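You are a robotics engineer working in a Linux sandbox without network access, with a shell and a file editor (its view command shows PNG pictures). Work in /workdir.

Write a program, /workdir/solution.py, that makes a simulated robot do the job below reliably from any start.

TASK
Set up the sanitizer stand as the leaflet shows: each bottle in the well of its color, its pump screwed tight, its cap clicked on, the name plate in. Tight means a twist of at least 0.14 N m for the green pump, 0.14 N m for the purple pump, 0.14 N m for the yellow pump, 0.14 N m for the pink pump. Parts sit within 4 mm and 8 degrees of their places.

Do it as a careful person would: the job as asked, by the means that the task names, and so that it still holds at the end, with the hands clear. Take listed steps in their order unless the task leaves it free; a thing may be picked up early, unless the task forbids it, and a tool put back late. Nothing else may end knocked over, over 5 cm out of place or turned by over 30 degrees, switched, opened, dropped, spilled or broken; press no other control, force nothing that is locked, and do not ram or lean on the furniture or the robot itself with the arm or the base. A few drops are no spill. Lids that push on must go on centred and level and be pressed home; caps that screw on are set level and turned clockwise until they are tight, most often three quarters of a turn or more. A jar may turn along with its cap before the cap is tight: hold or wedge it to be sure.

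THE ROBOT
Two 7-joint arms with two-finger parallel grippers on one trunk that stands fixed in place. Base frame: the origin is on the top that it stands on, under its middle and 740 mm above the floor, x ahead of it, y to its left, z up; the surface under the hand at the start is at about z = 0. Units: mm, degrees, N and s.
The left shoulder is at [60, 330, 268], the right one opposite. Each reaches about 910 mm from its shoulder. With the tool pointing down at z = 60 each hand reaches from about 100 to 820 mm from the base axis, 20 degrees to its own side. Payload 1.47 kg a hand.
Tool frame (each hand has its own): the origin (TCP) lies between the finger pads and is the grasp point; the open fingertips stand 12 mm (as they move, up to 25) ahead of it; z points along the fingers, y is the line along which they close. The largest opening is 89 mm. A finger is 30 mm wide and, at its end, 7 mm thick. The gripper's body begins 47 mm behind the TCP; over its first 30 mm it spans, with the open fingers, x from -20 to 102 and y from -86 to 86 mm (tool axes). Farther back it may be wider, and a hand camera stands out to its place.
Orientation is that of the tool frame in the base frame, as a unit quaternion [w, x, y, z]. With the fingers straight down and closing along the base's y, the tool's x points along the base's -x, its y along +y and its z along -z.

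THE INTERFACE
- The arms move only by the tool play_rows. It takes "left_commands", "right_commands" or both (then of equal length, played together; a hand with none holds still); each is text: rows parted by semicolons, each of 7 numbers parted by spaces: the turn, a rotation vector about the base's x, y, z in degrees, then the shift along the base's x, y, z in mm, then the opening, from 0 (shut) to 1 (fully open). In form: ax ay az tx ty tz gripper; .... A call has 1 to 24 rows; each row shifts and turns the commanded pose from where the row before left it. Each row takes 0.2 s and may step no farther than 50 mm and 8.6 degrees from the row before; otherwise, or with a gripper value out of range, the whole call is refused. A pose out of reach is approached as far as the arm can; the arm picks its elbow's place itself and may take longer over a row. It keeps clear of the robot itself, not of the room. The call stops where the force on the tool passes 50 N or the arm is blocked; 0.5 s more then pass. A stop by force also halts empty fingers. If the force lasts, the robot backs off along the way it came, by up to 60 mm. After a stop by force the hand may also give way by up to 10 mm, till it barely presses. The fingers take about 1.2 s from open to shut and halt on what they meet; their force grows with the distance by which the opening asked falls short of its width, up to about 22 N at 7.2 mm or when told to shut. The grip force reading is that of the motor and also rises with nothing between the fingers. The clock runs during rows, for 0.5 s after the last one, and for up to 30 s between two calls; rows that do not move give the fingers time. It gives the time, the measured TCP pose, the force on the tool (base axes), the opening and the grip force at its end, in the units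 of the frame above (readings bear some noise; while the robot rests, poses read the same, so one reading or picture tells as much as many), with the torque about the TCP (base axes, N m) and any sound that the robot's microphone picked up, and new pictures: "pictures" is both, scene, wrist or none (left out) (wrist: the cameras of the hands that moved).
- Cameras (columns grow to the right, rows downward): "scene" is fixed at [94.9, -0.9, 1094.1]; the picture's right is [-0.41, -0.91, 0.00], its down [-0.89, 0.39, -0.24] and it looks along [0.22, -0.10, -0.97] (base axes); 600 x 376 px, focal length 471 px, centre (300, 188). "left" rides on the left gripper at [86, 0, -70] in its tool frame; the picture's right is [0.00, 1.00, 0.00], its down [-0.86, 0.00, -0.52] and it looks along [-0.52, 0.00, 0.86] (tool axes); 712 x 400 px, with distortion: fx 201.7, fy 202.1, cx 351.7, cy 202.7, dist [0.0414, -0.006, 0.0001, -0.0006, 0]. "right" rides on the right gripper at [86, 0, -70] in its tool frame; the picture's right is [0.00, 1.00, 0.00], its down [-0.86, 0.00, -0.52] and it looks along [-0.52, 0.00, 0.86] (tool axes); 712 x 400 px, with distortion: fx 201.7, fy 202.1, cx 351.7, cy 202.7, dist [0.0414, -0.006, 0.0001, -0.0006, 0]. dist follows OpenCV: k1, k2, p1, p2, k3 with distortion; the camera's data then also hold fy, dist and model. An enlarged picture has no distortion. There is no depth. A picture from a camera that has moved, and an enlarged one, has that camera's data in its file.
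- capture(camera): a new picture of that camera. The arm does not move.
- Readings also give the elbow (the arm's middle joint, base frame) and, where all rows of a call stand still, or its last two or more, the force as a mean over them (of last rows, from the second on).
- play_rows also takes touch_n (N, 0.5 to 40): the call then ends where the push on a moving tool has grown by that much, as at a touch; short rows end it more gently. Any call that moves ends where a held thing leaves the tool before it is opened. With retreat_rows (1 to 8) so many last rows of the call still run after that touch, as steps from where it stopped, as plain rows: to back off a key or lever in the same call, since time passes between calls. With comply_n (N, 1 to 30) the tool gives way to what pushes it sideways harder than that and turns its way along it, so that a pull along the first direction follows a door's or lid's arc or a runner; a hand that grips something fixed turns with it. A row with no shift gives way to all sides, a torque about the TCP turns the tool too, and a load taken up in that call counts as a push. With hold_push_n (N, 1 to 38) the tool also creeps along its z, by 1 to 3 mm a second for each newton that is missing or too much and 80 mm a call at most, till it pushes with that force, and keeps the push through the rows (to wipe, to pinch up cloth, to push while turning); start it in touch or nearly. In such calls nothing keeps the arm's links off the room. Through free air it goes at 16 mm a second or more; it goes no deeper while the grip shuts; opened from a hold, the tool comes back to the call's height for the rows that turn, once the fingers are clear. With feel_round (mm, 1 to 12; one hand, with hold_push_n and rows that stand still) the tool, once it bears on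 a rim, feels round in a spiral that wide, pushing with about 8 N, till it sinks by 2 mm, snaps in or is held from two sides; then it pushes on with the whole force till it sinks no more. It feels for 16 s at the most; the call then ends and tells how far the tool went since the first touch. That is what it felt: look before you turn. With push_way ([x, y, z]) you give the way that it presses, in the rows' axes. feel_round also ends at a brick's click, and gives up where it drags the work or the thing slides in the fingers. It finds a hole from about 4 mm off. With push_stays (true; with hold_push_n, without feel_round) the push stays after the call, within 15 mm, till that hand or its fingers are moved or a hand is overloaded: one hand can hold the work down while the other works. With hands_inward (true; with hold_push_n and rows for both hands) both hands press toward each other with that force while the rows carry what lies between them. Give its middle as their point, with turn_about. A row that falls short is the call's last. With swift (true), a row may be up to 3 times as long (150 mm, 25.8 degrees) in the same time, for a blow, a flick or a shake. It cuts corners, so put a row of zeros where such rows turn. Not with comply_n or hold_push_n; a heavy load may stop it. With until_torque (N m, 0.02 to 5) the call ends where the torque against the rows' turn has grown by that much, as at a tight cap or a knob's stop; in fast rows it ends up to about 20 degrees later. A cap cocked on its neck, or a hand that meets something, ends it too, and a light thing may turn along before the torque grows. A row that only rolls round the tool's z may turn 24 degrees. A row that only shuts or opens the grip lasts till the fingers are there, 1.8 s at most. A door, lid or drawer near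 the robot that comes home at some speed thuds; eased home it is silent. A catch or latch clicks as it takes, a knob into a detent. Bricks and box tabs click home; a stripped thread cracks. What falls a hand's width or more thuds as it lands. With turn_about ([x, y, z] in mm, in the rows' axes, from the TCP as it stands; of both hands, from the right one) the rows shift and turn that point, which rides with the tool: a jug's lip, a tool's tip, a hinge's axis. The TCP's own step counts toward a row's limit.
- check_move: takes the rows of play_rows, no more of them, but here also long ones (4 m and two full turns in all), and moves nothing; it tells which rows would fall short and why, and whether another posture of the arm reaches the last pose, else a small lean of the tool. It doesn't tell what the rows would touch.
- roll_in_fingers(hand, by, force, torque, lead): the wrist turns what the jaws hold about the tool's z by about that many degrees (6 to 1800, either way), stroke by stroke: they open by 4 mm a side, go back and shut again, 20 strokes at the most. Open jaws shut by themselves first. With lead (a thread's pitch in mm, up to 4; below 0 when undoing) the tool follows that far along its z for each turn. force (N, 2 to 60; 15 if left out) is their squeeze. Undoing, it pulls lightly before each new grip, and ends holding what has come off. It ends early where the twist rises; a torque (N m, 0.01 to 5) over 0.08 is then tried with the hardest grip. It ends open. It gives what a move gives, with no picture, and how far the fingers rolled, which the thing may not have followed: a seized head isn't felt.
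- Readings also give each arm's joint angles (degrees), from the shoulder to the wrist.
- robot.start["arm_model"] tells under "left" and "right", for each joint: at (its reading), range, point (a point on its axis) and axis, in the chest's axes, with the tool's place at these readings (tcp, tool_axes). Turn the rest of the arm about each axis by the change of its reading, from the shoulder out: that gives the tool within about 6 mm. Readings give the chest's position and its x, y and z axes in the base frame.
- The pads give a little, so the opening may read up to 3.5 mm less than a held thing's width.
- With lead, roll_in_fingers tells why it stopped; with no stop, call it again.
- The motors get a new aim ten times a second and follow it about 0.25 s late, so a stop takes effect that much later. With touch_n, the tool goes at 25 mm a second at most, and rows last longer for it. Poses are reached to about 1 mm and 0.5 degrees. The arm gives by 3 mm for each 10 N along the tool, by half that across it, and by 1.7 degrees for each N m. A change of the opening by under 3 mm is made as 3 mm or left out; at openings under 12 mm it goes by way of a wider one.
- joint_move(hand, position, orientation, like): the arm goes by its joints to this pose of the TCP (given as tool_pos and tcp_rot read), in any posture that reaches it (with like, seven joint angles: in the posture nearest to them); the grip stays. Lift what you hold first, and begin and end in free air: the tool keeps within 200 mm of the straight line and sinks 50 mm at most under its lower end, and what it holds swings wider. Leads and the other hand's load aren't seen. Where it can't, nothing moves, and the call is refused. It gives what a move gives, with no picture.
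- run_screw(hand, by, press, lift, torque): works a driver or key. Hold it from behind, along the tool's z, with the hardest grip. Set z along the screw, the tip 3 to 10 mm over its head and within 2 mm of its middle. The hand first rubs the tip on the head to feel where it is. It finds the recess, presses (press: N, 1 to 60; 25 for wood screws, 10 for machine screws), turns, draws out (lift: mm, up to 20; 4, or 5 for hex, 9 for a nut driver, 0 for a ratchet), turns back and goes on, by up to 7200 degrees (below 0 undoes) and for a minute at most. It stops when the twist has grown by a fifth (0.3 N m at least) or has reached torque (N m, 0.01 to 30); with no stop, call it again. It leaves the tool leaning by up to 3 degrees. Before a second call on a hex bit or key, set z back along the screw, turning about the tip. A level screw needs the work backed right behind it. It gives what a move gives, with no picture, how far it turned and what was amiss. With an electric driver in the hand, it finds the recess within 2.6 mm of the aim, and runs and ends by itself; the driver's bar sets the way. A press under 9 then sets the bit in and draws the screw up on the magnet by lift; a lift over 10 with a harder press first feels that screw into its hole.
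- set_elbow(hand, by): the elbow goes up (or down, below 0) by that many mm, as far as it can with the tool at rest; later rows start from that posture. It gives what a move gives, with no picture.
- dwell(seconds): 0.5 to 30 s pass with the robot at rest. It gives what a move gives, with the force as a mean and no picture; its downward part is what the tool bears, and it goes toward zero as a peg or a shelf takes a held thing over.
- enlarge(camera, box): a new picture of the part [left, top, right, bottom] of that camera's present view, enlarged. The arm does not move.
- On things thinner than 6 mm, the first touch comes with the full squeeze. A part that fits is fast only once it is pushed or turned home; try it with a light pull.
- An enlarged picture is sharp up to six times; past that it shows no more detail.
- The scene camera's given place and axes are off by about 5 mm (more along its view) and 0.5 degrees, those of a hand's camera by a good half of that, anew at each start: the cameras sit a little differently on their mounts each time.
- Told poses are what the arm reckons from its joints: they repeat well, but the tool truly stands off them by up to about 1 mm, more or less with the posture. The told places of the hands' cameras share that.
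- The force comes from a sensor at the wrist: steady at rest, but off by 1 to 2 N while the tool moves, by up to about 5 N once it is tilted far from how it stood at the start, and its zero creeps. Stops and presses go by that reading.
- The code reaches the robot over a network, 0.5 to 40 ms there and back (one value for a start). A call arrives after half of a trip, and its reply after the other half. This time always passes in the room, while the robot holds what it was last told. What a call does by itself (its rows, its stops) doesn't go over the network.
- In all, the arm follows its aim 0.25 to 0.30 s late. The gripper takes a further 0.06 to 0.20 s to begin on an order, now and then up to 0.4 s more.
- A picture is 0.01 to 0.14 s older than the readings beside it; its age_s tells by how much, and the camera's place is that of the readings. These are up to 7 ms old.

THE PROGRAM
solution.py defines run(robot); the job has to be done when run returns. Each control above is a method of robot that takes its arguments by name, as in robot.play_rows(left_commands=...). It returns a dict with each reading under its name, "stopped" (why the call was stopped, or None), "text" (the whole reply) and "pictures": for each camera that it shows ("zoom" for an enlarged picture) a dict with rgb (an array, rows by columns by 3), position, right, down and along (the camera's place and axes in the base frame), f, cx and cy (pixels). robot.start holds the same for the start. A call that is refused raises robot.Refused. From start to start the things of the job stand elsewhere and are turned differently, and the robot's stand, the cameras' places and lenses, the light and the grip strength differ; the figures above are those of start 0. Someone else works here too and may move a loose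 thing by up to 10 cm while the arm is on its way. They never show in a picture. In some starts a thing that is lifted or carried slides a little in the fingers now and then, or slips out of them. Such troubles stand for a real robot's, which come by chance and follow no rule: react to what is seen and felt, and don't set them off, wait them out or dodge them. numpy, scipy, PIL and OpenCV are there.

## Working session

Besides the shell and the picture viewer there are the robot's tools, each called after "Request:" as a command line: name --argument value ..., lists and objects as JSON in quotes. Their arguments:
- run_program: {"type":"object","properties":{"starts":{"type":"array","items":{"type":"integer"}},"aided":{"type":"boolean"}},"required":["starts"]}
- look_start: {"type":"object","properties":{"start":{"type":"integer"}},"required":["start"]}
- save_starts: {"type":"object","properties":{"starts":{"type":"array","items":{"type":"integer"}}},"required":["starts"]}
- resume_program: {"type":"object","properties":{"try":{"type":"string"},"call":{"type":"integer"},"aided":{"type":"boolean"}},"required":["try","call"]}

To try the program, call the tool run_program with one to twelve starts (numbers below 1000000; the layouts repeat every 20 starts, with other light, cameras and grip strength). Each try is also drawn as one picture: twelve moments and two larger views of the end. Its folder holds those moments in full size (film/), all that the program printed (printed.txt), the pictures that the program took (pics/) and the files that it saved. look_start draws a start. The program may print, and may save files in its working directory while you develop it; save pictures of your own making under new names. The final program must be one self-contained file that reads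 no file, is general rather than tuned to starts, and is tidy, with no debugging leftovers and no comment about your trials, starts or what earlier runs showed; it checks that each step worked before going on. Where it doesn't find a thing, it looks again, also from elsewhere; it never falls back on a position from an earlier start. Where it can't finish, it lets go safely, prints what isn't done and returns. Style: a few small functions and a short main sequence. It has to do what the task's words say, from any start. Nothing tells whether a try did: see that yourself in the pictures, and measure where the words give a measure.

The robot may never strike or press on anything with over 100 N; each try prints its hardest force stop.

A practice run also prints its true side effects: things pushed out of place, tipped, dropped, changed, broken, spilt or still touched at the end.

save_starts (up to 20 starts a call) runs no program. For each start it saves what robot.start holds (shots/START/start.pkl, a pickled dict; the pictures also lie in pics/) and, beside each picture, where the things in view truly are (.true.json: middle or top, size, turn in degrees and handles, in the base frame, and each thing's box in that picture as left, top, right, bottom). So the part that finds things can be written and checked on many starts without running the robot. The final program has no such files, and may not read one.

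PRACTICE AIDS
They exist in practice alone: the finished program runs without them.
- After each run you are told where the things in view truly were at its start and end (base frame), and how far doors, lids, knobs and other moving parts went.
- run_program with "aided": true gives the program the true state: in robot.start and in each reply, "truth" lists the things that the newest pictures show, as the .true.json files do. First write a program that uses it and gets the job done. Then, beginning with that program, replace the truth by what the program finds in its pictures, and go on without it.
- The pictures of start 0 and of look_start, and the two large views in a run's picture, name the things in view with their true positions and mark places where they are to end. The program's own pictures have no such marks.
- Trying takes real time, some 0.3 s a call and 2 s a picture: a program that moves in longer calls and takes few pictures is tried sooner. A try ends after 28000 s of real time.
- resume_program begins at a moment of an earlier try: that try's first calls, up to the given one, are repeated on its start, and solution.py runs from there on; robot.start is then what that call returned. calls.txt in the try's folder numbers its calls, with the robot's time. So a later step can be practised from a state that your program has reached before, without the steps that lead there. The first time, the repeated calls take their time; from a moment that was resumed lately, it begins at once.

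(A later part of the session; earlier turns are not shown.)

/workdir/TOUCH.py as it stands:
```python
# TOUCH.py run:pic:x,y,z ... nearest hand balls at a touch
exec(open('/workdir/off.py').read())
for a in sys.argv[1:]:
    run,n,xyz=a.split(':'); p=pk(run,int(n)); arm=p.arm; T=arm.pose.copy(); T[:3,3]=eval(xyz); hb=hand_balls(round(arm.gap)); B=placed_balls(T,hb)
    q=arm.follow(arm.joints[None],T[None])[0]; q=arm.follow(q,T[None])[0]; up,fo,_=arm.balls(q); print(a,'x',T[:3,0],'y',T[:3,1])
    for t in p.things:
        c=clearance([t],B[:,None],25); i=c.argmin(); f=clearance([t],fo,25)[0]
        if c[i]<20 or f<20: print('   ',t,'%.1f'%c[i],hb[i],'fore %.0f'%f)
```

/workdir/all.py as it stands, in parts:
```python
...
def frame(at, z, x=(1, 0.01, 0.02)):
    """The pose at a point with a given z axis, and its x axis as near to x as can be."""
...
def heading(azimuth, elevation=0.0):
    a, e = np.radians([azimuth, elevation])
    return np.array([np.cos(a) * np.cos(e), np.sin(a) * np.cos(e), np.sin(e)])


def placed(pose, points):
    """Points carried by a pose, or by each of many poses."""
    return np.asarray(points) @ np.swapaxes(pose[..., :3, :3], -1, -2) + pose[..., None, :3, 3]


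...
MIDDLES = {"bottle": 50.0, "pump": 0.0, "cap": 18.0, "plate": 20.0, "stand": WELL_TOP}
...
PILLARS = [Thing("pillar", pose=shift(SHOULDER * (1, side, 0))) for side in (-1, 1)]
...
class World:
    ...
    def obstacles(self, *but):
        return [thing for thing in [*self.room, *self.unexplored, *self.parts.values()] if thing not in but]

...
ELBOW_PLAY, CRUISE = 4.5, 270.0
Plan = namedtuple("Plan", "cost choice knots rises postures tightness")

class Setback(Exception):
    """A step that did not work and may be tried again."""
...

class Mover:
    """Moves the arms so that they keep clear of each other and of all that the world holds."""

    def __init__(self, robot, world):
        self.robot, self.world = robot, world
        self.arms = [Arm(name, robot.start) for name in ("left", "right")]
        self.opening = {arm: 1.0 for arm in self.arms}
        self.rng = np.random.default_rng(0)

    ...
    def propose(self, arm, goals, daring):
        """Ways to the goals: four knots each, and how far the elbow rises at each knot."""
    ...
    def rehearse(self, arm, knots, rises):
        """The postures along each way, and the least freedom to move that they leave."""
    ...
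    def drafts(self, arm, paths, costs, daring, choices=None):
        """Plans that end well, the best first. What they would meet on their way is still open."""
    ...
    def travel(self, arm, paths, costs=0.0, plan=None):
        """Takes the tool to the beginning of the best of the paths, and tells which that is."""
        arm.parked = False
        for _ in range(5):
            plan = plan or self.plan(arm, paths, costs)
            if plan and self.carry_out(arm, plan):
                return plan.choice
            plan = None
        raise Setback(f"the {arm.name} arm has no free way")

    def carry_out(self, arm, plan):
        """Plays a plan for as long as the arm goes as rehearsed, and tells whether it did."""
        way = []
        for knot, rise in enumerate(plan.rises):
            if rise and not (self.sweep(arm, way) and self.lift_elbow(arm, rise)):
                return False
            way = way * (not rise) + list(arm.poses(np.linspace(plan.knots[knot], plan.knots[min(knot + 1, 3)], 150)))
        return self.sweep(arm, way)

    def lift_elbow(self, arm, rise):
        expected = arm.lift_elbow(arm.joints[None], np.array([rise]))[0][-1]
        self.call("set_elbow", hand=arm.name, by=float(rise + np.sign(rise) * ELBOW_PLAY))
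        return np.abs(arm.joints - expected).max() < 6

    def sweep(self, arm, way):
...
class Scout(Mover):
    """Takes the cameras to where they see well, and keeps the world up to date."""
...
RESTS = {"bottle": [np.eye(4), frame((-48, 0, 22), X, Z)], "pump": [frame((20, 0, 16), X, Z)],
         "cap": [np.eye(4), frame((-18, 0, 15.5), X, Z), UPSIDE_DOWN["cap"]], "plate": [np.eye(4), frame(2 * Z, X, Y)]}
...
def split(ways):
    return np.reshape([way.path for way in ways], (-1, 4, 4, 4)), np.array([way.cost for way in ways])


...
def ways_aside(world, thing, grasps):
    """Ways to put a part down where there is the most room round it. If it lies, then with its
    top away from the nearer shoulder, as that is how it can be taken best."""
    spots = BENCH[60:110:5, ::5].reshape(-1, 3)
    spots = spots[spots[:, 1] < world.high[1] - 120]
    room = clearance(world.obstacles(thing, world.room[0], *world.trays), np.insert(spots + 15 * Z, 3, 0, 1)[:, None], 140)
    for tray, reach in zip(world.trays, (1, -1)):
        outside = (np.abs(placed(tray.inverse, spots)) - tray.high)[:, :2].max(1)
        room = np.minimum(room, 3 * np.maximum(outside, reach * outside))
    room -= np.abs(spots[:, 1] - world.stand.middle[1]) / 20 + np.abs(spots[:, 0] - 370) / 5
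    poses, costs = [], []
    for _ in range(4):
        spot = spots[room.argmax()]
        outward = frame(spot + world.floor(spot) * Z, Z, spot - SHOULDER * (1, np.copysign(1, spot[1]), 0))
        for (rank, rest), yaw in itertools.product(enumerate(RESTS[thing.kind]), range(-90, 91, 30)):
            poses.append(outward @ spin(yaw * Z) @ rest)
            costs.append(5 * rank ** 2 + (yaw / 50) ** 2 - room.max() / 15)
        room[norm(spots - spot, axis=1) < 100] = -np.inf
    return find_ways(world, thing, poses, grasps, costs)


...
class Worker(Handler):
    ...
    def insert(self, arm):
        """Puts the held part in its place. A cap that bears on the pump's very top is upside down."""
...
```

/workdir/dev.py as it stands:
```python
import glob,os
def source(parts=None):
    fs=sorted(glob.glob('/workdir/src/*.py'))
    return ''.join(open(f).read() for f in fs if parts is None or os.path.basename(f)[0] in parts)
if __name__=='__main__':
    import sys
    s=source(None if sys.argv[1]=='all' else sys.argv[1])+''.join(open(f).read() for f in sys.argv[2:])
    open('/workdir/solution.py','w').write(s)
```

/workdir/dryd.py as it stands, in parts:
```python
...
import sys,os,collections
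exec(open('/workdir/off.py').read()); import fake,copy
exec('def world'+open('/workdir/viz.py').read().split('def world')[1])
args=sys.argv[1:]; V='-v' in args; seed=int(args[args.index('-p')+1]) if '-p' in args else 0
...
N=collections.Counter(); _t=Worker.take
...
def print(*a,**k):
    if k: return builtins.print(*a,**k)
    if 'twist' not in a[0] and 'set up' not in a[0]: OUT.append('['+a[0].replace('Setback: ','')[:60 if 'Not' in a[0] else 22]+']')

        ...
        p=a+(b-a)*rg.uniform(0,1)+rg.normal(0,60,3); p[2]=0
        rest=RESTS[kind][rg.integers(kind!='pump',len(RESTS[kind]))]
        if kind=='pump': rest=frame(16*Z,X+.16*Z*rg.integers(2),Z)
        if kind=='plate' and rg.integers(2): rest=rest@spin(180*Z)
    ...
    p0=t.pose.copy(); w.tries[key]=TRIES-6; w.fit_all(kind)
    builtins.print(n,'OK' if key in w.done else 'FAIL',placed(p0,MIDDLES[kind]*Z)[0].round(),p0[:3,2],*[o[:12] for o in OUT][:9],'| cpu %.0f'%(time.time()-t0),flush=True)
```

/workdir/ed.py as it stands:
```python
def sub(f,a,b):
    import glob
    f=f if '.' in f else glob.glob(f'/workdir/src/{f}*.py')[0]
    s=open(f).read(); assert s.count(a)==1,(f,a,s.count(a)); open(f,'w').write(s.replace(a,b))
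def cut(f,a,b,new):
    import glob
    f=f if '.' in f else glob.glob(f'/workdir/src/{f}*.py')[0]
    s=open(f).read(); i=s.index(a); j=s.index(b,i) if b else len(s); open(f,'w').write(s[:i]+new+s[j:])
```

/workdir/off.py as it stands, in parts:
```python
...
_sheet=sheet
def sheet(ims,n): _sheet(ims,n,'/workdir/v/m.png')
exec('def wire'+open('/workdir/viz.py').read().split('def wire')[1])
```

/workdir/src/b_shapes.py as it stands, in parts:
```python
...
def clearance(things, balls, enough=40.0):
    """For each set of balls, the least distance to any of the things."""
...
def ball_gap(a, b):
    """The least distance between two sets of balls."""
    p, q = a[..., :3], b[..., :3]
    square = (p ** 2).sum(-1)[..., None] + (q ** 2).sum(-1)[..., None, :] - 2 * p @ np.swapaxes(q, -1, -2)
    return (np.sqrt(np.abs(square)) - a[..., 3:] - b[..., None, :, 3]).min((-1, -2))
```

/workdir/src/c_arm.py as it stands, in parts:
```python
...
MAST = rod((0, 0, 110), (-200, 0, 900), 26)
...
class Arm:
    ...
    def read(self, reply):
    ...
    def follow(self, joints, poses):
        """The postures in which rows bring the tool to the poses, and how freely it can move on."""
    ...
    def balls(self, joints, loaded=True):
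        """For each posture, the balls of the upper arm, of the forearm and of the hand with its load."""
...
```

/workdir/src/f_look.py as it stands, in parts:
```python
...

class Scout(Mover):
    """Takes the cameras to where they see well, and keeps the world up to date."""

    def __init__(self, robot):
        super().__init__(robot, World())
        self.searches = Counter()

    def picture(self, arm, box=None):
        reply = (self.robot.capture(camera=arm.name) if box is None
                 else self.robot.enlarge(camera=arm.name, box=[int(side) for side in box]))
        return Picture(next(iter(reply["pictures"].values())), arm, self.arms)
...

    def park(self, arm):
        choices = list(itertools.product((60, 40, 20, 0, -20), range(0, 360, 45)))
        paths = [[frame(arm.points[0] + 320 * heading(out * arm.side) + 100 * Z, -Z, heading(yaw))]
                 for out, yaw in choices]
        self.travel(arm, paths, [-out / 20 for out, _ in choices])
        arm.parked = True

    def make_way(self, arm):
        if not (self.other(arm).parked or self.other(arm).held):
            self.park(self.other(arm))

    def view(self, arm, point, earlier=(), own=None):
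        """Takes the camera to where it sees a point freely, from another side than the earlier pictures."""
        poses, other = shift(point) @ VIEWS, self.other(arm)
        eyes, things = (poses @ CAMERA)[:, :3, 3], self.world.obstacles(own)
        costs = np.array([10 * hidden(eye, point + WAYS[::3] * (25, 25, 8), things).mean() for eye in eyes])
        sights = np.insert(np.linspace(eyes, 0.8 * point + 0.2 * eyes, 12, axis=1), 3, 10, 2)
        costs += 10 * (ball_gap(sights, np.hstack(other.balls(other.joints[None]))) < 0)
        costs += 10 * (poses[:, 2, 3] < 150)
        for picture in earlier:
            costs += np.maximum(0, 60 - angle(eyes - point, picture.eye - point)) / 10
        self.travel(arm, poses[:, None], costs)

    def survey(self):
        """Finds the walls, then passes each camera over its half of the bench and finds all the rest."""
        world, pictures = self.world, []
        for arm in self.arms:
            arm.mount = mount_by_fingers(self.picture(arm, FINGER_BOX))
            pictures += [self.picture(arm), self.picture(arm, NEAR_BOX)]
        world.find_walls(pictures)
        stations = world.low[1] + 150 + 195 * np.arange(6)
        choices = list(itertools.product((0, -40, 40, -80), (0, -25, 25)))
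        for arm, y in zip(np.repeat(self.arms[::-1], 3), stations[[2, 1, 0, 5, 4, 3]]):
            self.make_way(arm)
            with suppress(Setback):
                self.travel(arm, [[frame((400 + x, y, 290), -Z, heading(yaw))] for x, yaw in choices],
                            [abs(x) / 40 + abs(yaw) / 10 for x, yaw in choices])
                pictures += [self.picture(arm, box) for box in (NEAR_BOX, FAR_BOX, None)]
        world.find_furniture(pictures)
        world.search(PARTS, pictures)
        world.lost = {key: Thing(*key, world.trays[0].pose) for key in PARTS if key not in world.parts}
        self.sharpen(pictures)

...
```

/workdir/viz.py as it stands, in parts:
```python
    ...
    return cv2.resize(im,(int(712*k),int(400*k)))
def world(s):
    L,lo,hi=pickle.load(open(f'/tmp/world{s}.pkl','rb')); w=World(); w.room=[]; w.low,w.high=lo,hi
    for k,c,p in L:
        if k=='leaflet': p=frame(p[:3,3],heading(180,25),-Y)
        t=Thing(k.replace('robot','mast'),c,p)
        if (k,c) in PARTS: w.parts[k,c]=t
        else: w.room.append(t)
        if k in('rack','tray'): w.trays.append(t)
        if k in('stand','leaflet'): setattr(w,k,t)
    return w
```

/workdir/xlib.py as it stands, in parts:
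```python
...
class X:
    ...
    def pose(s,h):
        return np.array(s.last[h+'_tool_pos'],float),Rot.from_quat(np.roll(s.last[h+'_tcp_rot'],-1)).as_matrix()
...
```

```bash
cd /workdir && awk '$1>=488 && $1<=495' runs/032_start4/all.txt | cut -c1-200; python3 TOUCH.py 032_start4:490:$(awk '$1==492' runs/032_start4/all.txt | sed 's/[^[]*\[//; s/\].*//; s/^ *//; s/ *$//; s/  */,/g'); grep -h " play 3 \[" runs/027*/all.txt runs/032*/all.txt | grep -c . ;  grep -h " play 3 \[" runs/027*/all.txt runs/032*/all.txt | grep stopped | cut -c1-90 | sed 's/T .*//' | awk '{printf "%s | ", $0}' | sed 's/  */ /g; s/ play 3//g'
```

```text
488 r set_ -64.5 [ 454.7 -190.1   82.9] gap 4.0 F [ 0.   0.1 -0.3] T [-0.03, -0.02, -0.01] 
489 r play [ 350.2 -430.7  155.5] gap 4.0 F [0.  0.4 0. ] T [-0.07, -0.02, 0.0] 
491 r play 3 [ 350.2 -430.8  154.3] gap 4.0 F [0.1 0.3 0. ] T [-0.06, -0.01, 0.0] 
492 r play 3 [ 330.6 -426.5   82.4] gap 4.0 F [ 0.2  0.  -0.3] T [-0.06, 0.01, -0.01] stopped in row 4 (right hand): the force on the tool changed by as much as was asked; the commanded pose now lies 
493 r play [ 331.7 -426.4   82.4] gap 14.0 F [ 0.   0.2 -0.2] T [-0.04, -0.01, -0.02] 
494 r play [ 349.2 -430.5  154.3] gap 14.0 F [ 0.   0.3 -0.4] T [-0.05, 0.0, -0.01] 
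495 r play [ 349.5 -430.7  154.3] gap 42.0 F [ 0.2  0.2 -0.2] T [-0.04, 0.01, -0.01] 
032_start4:490:330.6,-426.5,82.4 x [ 0.3  1.  -0. ] y [ 0.9 -0.3 -0.3]
    purple pump -7.4 [-11.   5. -57.  10.] fore 25
116
229 r [ 418.2 -559.6 27.8] gap 4.1 F [-0.3 -1.3 0.9] | 248 l [359.1 226.7 38.2] gap 4.1 F [0. 0.2 0.1] | 276 r [319.7 360.2 31.2] gap 3.9 F [-0.4 -0.4 0.2] | 296 r [ 344.1 -386.5 35.1] gap 31.5 F [-0.5 -0.7 0.7] | 418 l [342.3 440.7 37.5] gap 4.0 F [-0.1 0. 0.2] | 278 r [403.9 383.5 33.9] gap 31.3 F [-0.7 -0.1 0.7] | 299 l [382.2 577.2 35.1] gap 30.8 F [0.1 0.2 0.4] | 383 r [395.3 375.8 38.7] gap 30.0 F [-0.4 0.2 0.8] | 400 r [ 243.2 -401.6 35.7] gap 30.8 F [-0.5 -0.2 1.1] | 418 r [ 243.3 -401.3 35.2] gap 30.5 F [-0.6 -0.6 1.1] | 435 r [ 243.2 -401.7 34.7] gap 30.0 F [-0.3 -0.4 0.9] | 451 r [ 243.8 -402. 33.9] gap 30.5 F [-0.3 -0.5 0.7] | 467 r [ 243.6 -401.7 33.9] gap 30.8 F [-0.3 -0.2 0.8] | 483 r [ 243.4 -401.5 34.7] gap 30.8 F [-0.3 -0.1 0.9] | 499 r [ 244.2 -401.7 34.7] gap 30.5 F [ 0. -0.1 1.1] | 515 r [ 244.1 -402. 34.1] gap 30.5 F [-0.2 -0.3 0.8] | 532 r [ 242.9 -401.4 33.9] gap 30.5 F [-0.2 0.1 0.9] | 388 r [326.4 293.9 31.1] gap 4.0 F [ 0.1 0.3 -1.2] | 121 l [399.7 404.8 35.2] gap 31.6 F [-0.3 0.6 0.5] | 395 r [360.5 385.1 34.2] gap 4.1 F [ 0.8 -0.1 0.3] | 389 r [356.4 316.1 35.5] gap 4.0 F [-0.3 -0.2 0.3] | 363 r [378. 295.9 34.7] gap 4.1 F [ 0.2 -0.4 1.2] | 708 l [400.2 319.9 37.6] gap 36.0 F [-0.2 1.1 0.7] | 774 l [351.5 587.8 26.1] gap 40.0 F [-0.3 1.3 1.1] | 145 l [364. 437.1 114. ] gap 22.0 F [-0.2 0.3 0.8] | 461 l [363.8 339.8 39.3] gap 4.0 F [-0.3 -0.1 0.3] | 717 l [382.5 336.3 39.1] gap 30.8 F [-0.8 -0.6 0.9] | 748 l [360.9 525.7 29.1] gap 29.7 F [-0.6 -0.4 0.8] | 804 l [379.8 339.6 38.9] gap 30.4 F [-0.3 -0.2 1. ] | 824 l [359.7 529.1 34.3] gap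 30.4 F [-0.9 0.1 1.1] | 375 r [402.4 380.6 30. ] gap 31.6 F [-0.7 -0.3 1.3] | 407 l [364.5 558.8 33.8] gap 4.1 F [-0.4 -0.2 0.6] | 590 r [374.4 215.1 43. ] gap 31.3 F [0.2 1.4 0.2] | 879 l [359.9 220. 41.8] gap 30.4 F [1.5 0.8 0.8] | 918 l [357.6 212.5 32.4] gap 30.4 F [1.7 0.8 0.6] | 462 r [398.8 356. 39.2] gap 30.0 F [-0.1 0.2 0.7] | 492 r [ 330.6 -426.5 82.4] gap 4.0 F [ 0.2 0. -0.3] | 770 r [398.4 356.8 39.2] gap 30.0 F [-0.2 0.4 0.3] | 791 l [363.7 584.3 28.3] gap 30.8 F [0.1 0.6 0.6] | 179 l [403.8 383.6 39.9] gap 31.9 F [0.8 0.2 1. ] | 504 r [341.5 349.5 36.4] gap 4.2 F [-0.3 0.1 0.7] | 715 r [366.3 369. 38. ] gap 31.2 F [0.1 0.4 0.5] | 825 l [389.5 376.1 28.8] gap 39.9 F [0.3 0.3 1.6] | 
```

```bash
cd /workdir && python3 - <<'E'
from ed import sub
sub('g','''    room = clearance(world.obstacles(thing, world.room[0], *world.trays), np.insert(spots + 15 * Z, 3, 0, 1)[:, None], 140)
''','''    low, high = (np.insert(spots + z * Z, 3, 0, 1)[:, None] for z in (15, 85))
    room = np.minimum(clearance(world.obstacles(thing, world.room[0], *world.trays), low, 140),
                      clearance(world.trays[:1], high, 140))
''')
s=open('dryd.py').read()
s=s.replace("        rest=RESTS","        if kind=='pump': p=placed(W.trays[0].pose,rg.uniform(-1,1,3)*(200,170,0))[0]\n        rest=RESTS")
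s=s.replace("placed(p0,MIDDLES[kind]*Z)[0].round(),p0[:3,2]","*((placed(p0,MIDDLES[kind]*Z)[0].round(),p0[:3,2]) if kind!='pump' else (W.trays[0].inverse@p0)[:2,[3,2]].T)")
s=s.replace("frame(16*Z,X+.16*Z*rg.integers(2),Z)","frame(16*Z,X,Z)")
open('dryd.py','w').write(s)
E
(OMP_NUM_THREADS=1 timeout 570 python3 dryd.py pump 0 40  > /tmp/d1.txt 2>&1 & OMP_NUM_THREADS=1 timeout 570 python3 dryd.py pump 40 80 > /tmp/d2.txt 2>&1; wait; cat /tmp/d1.txt /tmp/d2.txt | grep -c OK;  cat /tmp/d1.txt /tmp/d2.txt | grep -v OK); cat > /tmp/t4.py <<'E'
exec(open('/workdir/off.py').read())
exec('def world'+open('/workdir/viz.py').read().split('def world')[1])
im=np.full((700,900,3),255,np.uint8); f=lambda p:tuple(int(v) for v in (450+p[0]*1.2,350-p[1]*1.2))
cv2.rectangle(im,f((-135,-160)),f((135,160)),(0,0,0)); cv2.rectangle(im,f((-122,15)),f((122,55)),(0,0,255))
for s in range(20):
    W=world(s)
    for k,t in W.parts.items():
        P=W.trays[0].inverse@t.pose
        if k[0]=='pump': a,b,c=placed(P,[-85*Z,0*Z,38*Z]); cv2.line(im,f(a),f(c),(200,0,0)); cv2.circle(im,f(b),6,(200,0,0)); cv2.putText(im,str(s),f(b),0,.35,(0,0,0))
        if k[0]=='cap': cv2.circle(im,f(P[:3,3]),4,(0,160,0),-1)
cv2.imwrite('/workdir/v/m.png',im)
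E
python3 /tmp/t4.py
```

```text
77
36 FAIL [ 4.4 12. ] [-1. -0.] PpiR15* > CgrL-1 > PyeR9 > CyeL0 > CpuR2 | cpu 200
56 FAIL [-174.6  119.1] [-0.8 -0.6] PpuR10 [the right a [the right a [the right a [the right a [the right a [the right a | cpu 32
72 FAIL [-75.8  24.9] [-1.  -0.3] CpuR0 > [there is no [there is no [there is no [there is no [there is no | cpu 30
```

View /workdir/v/m.png

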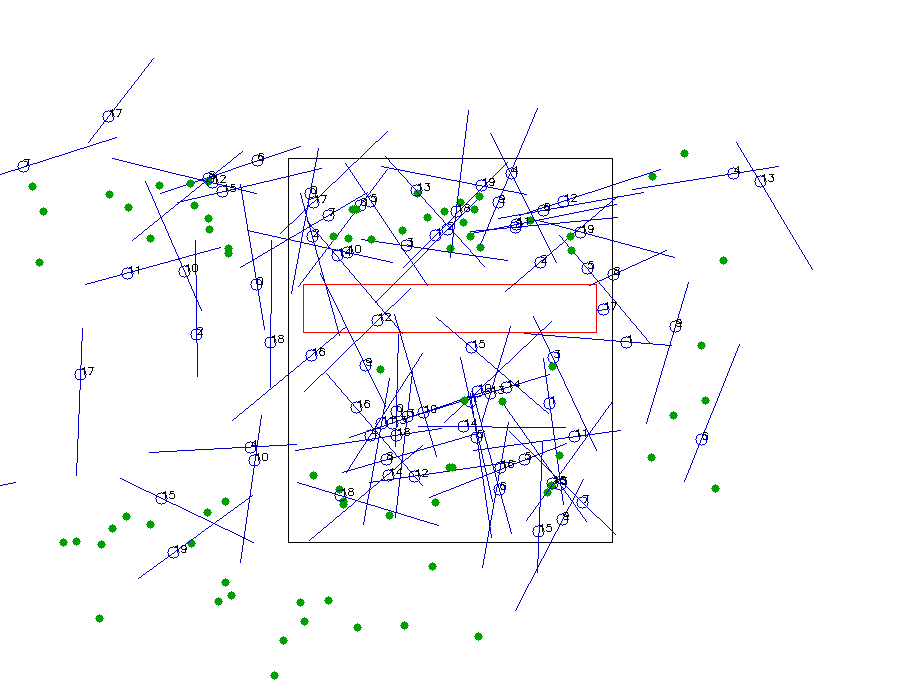

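```bash
cd /workdir && cat > /tmp/h.py <<'E'
def why(self,arm,joints):
    other = self.other(arm)
    robot = np.vstack([MAST] + [b[0] for b in other.balls(other.joints[None])]); robot = robot[robot[:, 3] > 6]
    upper, fore, hand = arm.balls(joints)
    things = self.world.obstacles(arm.held, other.held) + list(self.world.lost.values())
    links, bulk = np.concatenate([upper[:, 5:], fore], 1), hand[:, hand[0, :, 3] > 6]
    return np.array([clearance(things, links, 70) - 12, ball_gap(links, robot) - 25, ball_gap(bulk, robot) - 25, ball_gap(bulk, upper) - 24, ball_gap(fore[:, -12:], upper) - 10, ball_gap(bulk, fore[:, :-13]) - 5,clearance(things, hand, 70) - 15, clearance(PILLARS, hand, 70)]).T
_pl=Mover.plan
def plan(s,arm,paths,*a):
    r=_pl(s,arm,paths,*a)
    if not r and N['f']<int(os.environ.get('NF',14)):
        N['f']+=1
        if N['f']%4==1: builtins.print('noplan',arm.name,len(paths),arm.held,arm.joints,arm.pose[:3,3],'ease',arm.follow(arm.joints[None],arm.pose[None])[1],why(s,arm,arm.joints[None])[0],[len(s.drafts(arm,np.asarray(paths),np.zeros(len(paths)),d)) for d in(0,1)] if len(paths) else '')
    return r
Mover.plan=plan
E
H=/tmp/h.py OMP_NUM_THREADS=1 python3 dryd.py pump 56 57
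```

```text
noplan right 40 None [  51.9    3.3   30.   132.1 -107.8   54.3  135.1] [284.6 186.5 255.1] ease [22.6] [ 58.   43.1  33.5 302.  199.3 131.3  55.   70. ] [0, 0]
noplan right 40 None [  51.9    3.3   30.   132.1 -107.8   54.3  135.1] [284.6 186.5 255.1] ease [22.6] [ 58.   43.1  33.5 302.  199.3 131.3  55.   70. ] [0, 0]
noplan right 40 None [  51.9    3.3   30.   132.1 -107.8   54.3  135.1] [284.6 186.5 255.1] ease [22.6] [ 58.   43.1  33.5 302.  199.3 131.3  55.   70. ] [0, 0]
noplan right 40 None [  51.9    3.3   30.   132.1 -107.8   54.3  135.1] [284.6 186.5 255.1] ease [22.6] [ 58.   43.1  33.5 302.  199.3 131.3  55.   70. ] [0, 0]
56 FAIL [-174.6  119.1] [-0.8 -0.6] PpuR10 [the right a [the right a [the right a [the right a [the right a [the right a | cpu 31
```

```bash
cd /workdir && cat >> /tmp/h.py <<'E'
_pk=Scout.park
def park(s,arm):
    try: _pk(s,arm)
    except Setback:
        paths=np.array([[frame(arm.points[0] + 320 * heading(out * arm.side) + 100 * Z, -Z, heading(yaw))] for out, yaw in itertools.product((60, 40, 20, 0, -20), range(0, 360, 45))])
        ch=np.repeat(range(40),10)
        for d in (0,1):
            k,r=s.propose(arm,paths[ch,0],d); ps,e=s.rehearse(arm,k,r); L=np.flatnonzero(e>0); builtins.print(d,len(L)); Y_=why(s,arm,ps[L,-1]); o=np.argsort(-Y_.min(1))[:4]
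            for i in o: builtins.print(ch[L[i]],ps[L[i],-1],Y_[i])
        builtins.print(s.world.low); sys.exit()
Scout.park=park
E
NF=0 H=/tmp/h.py OMP_NUM_THREADS=1 python3 dryd.py pump 56 57
```

```text
0 80
37 [ 37.2 -30.9 -12.1 121.7  -6.2  88.6 161.9] [-58.  159.1 365.5 203.8 258.3 116.8  55.   70. ]
37 [ 37.2 -30.9 -12.1 121.7  -6.2  88.6 161.9] [-58.  159.1 365.5 203.8 258.3 116.8  55.   70. ]
37 [ 37.2 -30.9 -12.1 121.7  -6.2  88.6 161.9] [-58.  159.1 365.5 203.8 258.3 116.8  55.   70. ]
37 [ 37.2 -30.9 -12.1 121.7  -6.2  88.6 161.9] [-58.  159.1 365.5 203.8 258.3 116.8  55.   70. ]
1 12
32 [ 54.7 -33.9 -23.9 121.3 -13.   90.2  34.5] [-90.3 176.2 381.  241.3 262.1  96.7  55.   70. ]
29 [ 42.9 -36.1 -28.9 121.1 -16.5  91.5 153.5] [-97.6 163.7 437.1 222.9 264.1 113.6  54.2  70. ]
22 [ 29.  -38.3 -32.3 120.8 -19.4  92.7  91.6] [-102.4  154.2  514.3  221.4  265.7   90.9  -82.4   70. ]
35 [112.8 -65.9 -43.1 116.8 -43.2 114.2 -64.2] [-125.4  241.2  329.4  210.3  279.    85.1   55.    70. ]
[   0. -480.    0.]
```

```bash
cd /workdir && python3 - <<'E'
from ed import sub
sub('f','''        choices = list(itertools.product((60, 40, 20, 0, -20), range(0, 360, 45)))
        paths = [[frame(arm.points[0] + 320 * heading(out * arm.side) + 100 * Z, -Z, heading(yaw))]
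                 for out, yaw in choices]
        self.travel(arm, paths, [-out / 20 for out, _ in choices])
''','''        choices = list(itertools.product(enumerate(PARKING), range(0, 360, 45)))
        paths = [[frame(arm.points[0] + distance * heading(out * arm.side) + 100 * Z, -Z, heading(yaw))]
                 for (_, (distance, out)), yaw in choices]
        self.travel(arm, paths, [rank for (rank, _), _ in choices])
''')
sub('f','''            self.park(self.other(arm))''','''            with suppress(Setback):
                self.park(self.other(arm))''')
sub('f','''

class Scout''','''
# Where an idle hand waits, the best place first: its distance from the shoulder, and how far it swings out.
PARKING = [(320, 60), (320, 40), (320, 20), (320, 0), (320, -20), (410, 0), (410, -20), (380, -40)]


class Scout''')
s=open('src/f_look.py').read().replace('35)])\n\n# Where','35)])\n# Where'); open('src/f_look.py','w').write(s)
E
sed -n 1,12p src/f_look.py; NF=3 H=/tmp/h.py OMP_NUM_THREADS=1 python3 dryd.py pump 56 57
(OMP_NUM_THREADS=1 timeout 570 python3 dry.py -p 3 0 1 2 3 4 5 6 7 8 > /tmp/d1.txt 2>&1 & OMP_NUM_THREADS=1 timeout 570 python3 dry.py -p 3 17 16 15 10 11 12 13 14 18 > /tmp/d2.txt 2>&1; wait; cat /tmp/d1.txt /tmp/d2.txt | sed -E 's/ [BCP][a-z][a-z][LR]1?[0-9] / /g; s/ [BCP][a-z][a-z][LR]1?[0-9] / /g')
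```

```text
# ---------------------------------------------------------------- looking

FINGER_BOX, NEAR_BOX, FAR_BOX = (232, 215, 472, 350), (178, 0, 534, 200), (210, 150, 494, 310)
VIEWS = np.array([frame(0 * Z, -Z, heading(yaw)) @ spin(-tilt * Y) @ shift(-CAMERA[:3, 3] - 270 * heading(180, 68))
                  for yaw in range(0, 360, 30) for tilt in (-70, -55, -22, 0, 20, 35)])
# Where an idle hand waits, the best place first: its distance from the shoulder, and how far it swings out.
PARKING = [(320, 60), (320, 40), (320, 20), (320, 0), (320, -20), (410, 0), (410, -20), (380, -40)]


class Scout(Mover):
    """Takes the cameras to where they see well, and keeps the world up to date."""

noplan right 64 None [  51.7    3.3   30.1  132.1 -107.8   54.3  135. ] [284.6 186.5 255.1] ease [22.6] [ 58.   43.1  33.5 301.8 199.  131.3  55.   70. ] [0, 1]
0 80
37 [ 37.1 -30.9 -12.1 121.7  -6.2  88.6 161.8] [-57.8 159.  365.5 203.8 258.3 116.8  55.   70. ]
37 [ 37.1 -30.9 -12.1 121.7  -6.2  88.6 161.8] [-57.8 159.  365.5 203.8 258.3 116.8  55.   70. ]
37 [ 37.1 -30.9 -12.1 121.7  -6.2  88.6 161.8] [-57.8 159.  365.5 203.8 258.3 116.8  55.   70. ]
37 [ 37.1 -30.9 -12.1 121.7  -6.2  88.6 161.8] [-57.8 159.  365.5 203.8 258.3 116.8  55.   70. ]
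1 14
37 [ 27.6 -30.1  -5.4 121.7  -2.7  88.3 158. ] [-39.4 153.6 365.5 203.8 256.5 117.1  55.   70. ]
22 [ 27.7 -37.8 -31.6 120.9 -18.7  92.4  90.9] [-98.4 153.6 514.3 221.4 265.4  90.9 -82.4  70. ]
26 [ 45.9 -37.1 -30.6 120.9 -17.9  92.  -70. ] [-105.1  166.6  439.2  217.7  264.9   99.    55.    70. ]
35 [ 69.7 -38.5 -32.7 120.8 -19.7  92.8 -93. ] [-115.5  196.2  329.4  223.5  265.9   89.3   55.    70. ]
[   0. -480.    0.]
0 BpiR5 PgrR10* > PpuR13* > CgrR4 PteL16 | sim 424 cpu 68
1 BpiL5 PpiR19 CpiR4 | sim 359 cpu 55
2 PpiL-1 > PgrR21* PyeR17* > CyeR6 | sim 425 cpu 76
3 BpiL3 PgrR19* PyeL21 PpiR10* > CyeR4 | sim 391 cpu 76
4 BpiL4 PpiR15 CpiR5 | sim 369 cpu 54
17 BgrL6* > PpiR11 > CyeR4 | sim 418 cpu 67
16 BpiL3 PpuR23* PyeR23* PpiR18* > CyeR5 | sim 380 cpu 64
15 BpiL3 > PpuL8* > > [there is no room for t] [there is no room for t] PpiR28* > CyeR5 | sim 477 cpu 123
10 BpiL5 PpiR23* PgrR10* > > PpuR21* CpiR6 | sim 386 cpu 70
11 BpiL4 PpiR16 CpiR4 | sim 352 cpu 47
12 BpiL3 PpiR19* > CyeR4 | sim 390 cpu 63
13 BpiL3 PpiR12 CpiR5 | sim 343 cpu 52
14 BpiL3 PgrR12* > CpuR4 | sim 395 cpu 64
```

```bash
cd /workdir && python3 - <<'E'
from ed import sub,cut
s=open('src/f_look.py').read()
a=s.index('    def park(self, arm):'); b=s.index('    def view(self')
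s=s[:a]+s[b:]
a=s.index('# Where an idle'); b=s.index('\n\nclass Scout')
s=s[:a]+s[b:]
open('src/f_look.py','w').write(s)
sub('e','''Plan = namedtuple''','''# Where an idle hand waits, the best place first: its distance from the shoulder, and how far it swings out.
PARKING = [(320, 60), (320, 40), (320, 20), (320, 0), (320, -20), (400, 0), (400, -20), (480, 0), (480, -20)]
Plan = namedtuple''')
sub('e','''        """Takes the tool to the beginning of the best of the paths, and tells which that is."""
        arm.parked = False
        for _ in range(5):
            plan = plan or self.plan(arm, paths, costs)
            if plan and self.carry_out(arm, plan):
                return plan.choice
            plan = None
        raise Setback(f"the {arm.name} arm has no free way")
''','''        """Takes the tool to the beginning of the best of the paths, and tells which that is.
        Where there is no way, it tries again from another posture."""
        arm.parked = False
        for turn in range(5 if len(paths) else 0):
            plan = plan or self.plan(arm, paths, costs)
            if plan and self.carry_out(arm, plan):
                return plan.choice
            places, ranks = parking(arm)
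            if turn and not plan and (detour := self.plan(arm, places, self.rng.permutation(ranks))):
                self.carry_out(arm, detour)
            plan = None
        raise Setback(f"the {arm.name} arm has no free way")

    def park(self, arm):
        places, ranks = parking(arm)
        arm.parked = ranks[self.travel(arm, places, ranks)] < 6

    def make_way(self, arm):
        other = self.other(arm)
        if not (other.parked or other.held):
            with suppress(Setback):
                self.park(other)
''')
sub('e','''class Mover:''','''def parking(arm):
    """The poses in which an arm may wait, and their ranks."""
    places = [[frame(arm.points[0] + distance * heading(out * arm.side) + 100 * Z, -Z, heading(yaw))]
              for distance, out in PARKING for yaw in range(0, 360, 45)]
    return places, np.arange(len(places)) // 8


class Mover:''')
E
sed -i 's/Scout.park/Mover.park/' /tmp/h.py;  NF=3 H=/tmp/h.py OMP_NUM_THREADS=1 python3 dryd.py pump 56 57
cat > DRY <<'E'
#!/bin/bash
# DRY seed "layouts a" "layouts b"
cd /workdir; OMP_NUM_THREADS=1 python3 ${P:-dry.py} -p $1 $2 > /tmp/d1.txt 2>&1 & OMP_NUM_THREADS=1 python3 ${P:-dry.py} -p $1 $3 > /tmp/d2.txt 2>&1; wait
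cat /tmp/d1.txt /tmp/d2.txt | perl -pe 's/ [BCP][a-z][a-z][LR]1?\d(?= [^>])//g'
E
chmod +x DRY; ./DRY 3 "5 6 7 8" "9 18 19 16"
```

```text
56 OK [-174.6  119.1] [-0.8 -0.6] PpuR10 | cpu 5./DRY: line 4: perl: command not found
```

```bash
cd /workdir && sed -i '$d' DRY && cat >> DRY <<'E'
cat /tmp/d1.txt /tmp/d2.txt | python3 -c "
import re,sys; print(re.sub(r' [BCP][a-z][a-z][LR]1?\d(?= [^>])','',sys.stdin.read()))"
E
tail -2 DRY | bash; python3 dev.py all dbg.py
```

```text
5 PpuR18* PyeR11* > | sim 399 cpu 70
6 PyeL23* PgrR9* > | sim 369 cpu 49
7 PgrR18* PyeR21* PpuL3 > | sim 382 cpu 68
8 | sim 349 cpu 51
9 | sim 343 cpu 52
18 PpuR19* > | sim 371 cpu 59
19 PgrR24* PpuR23* PyeR10* > | sim 387 cpu 63
16 PpuR23* PyeR24* PpiR17* > | sim 409 cpu 66
```

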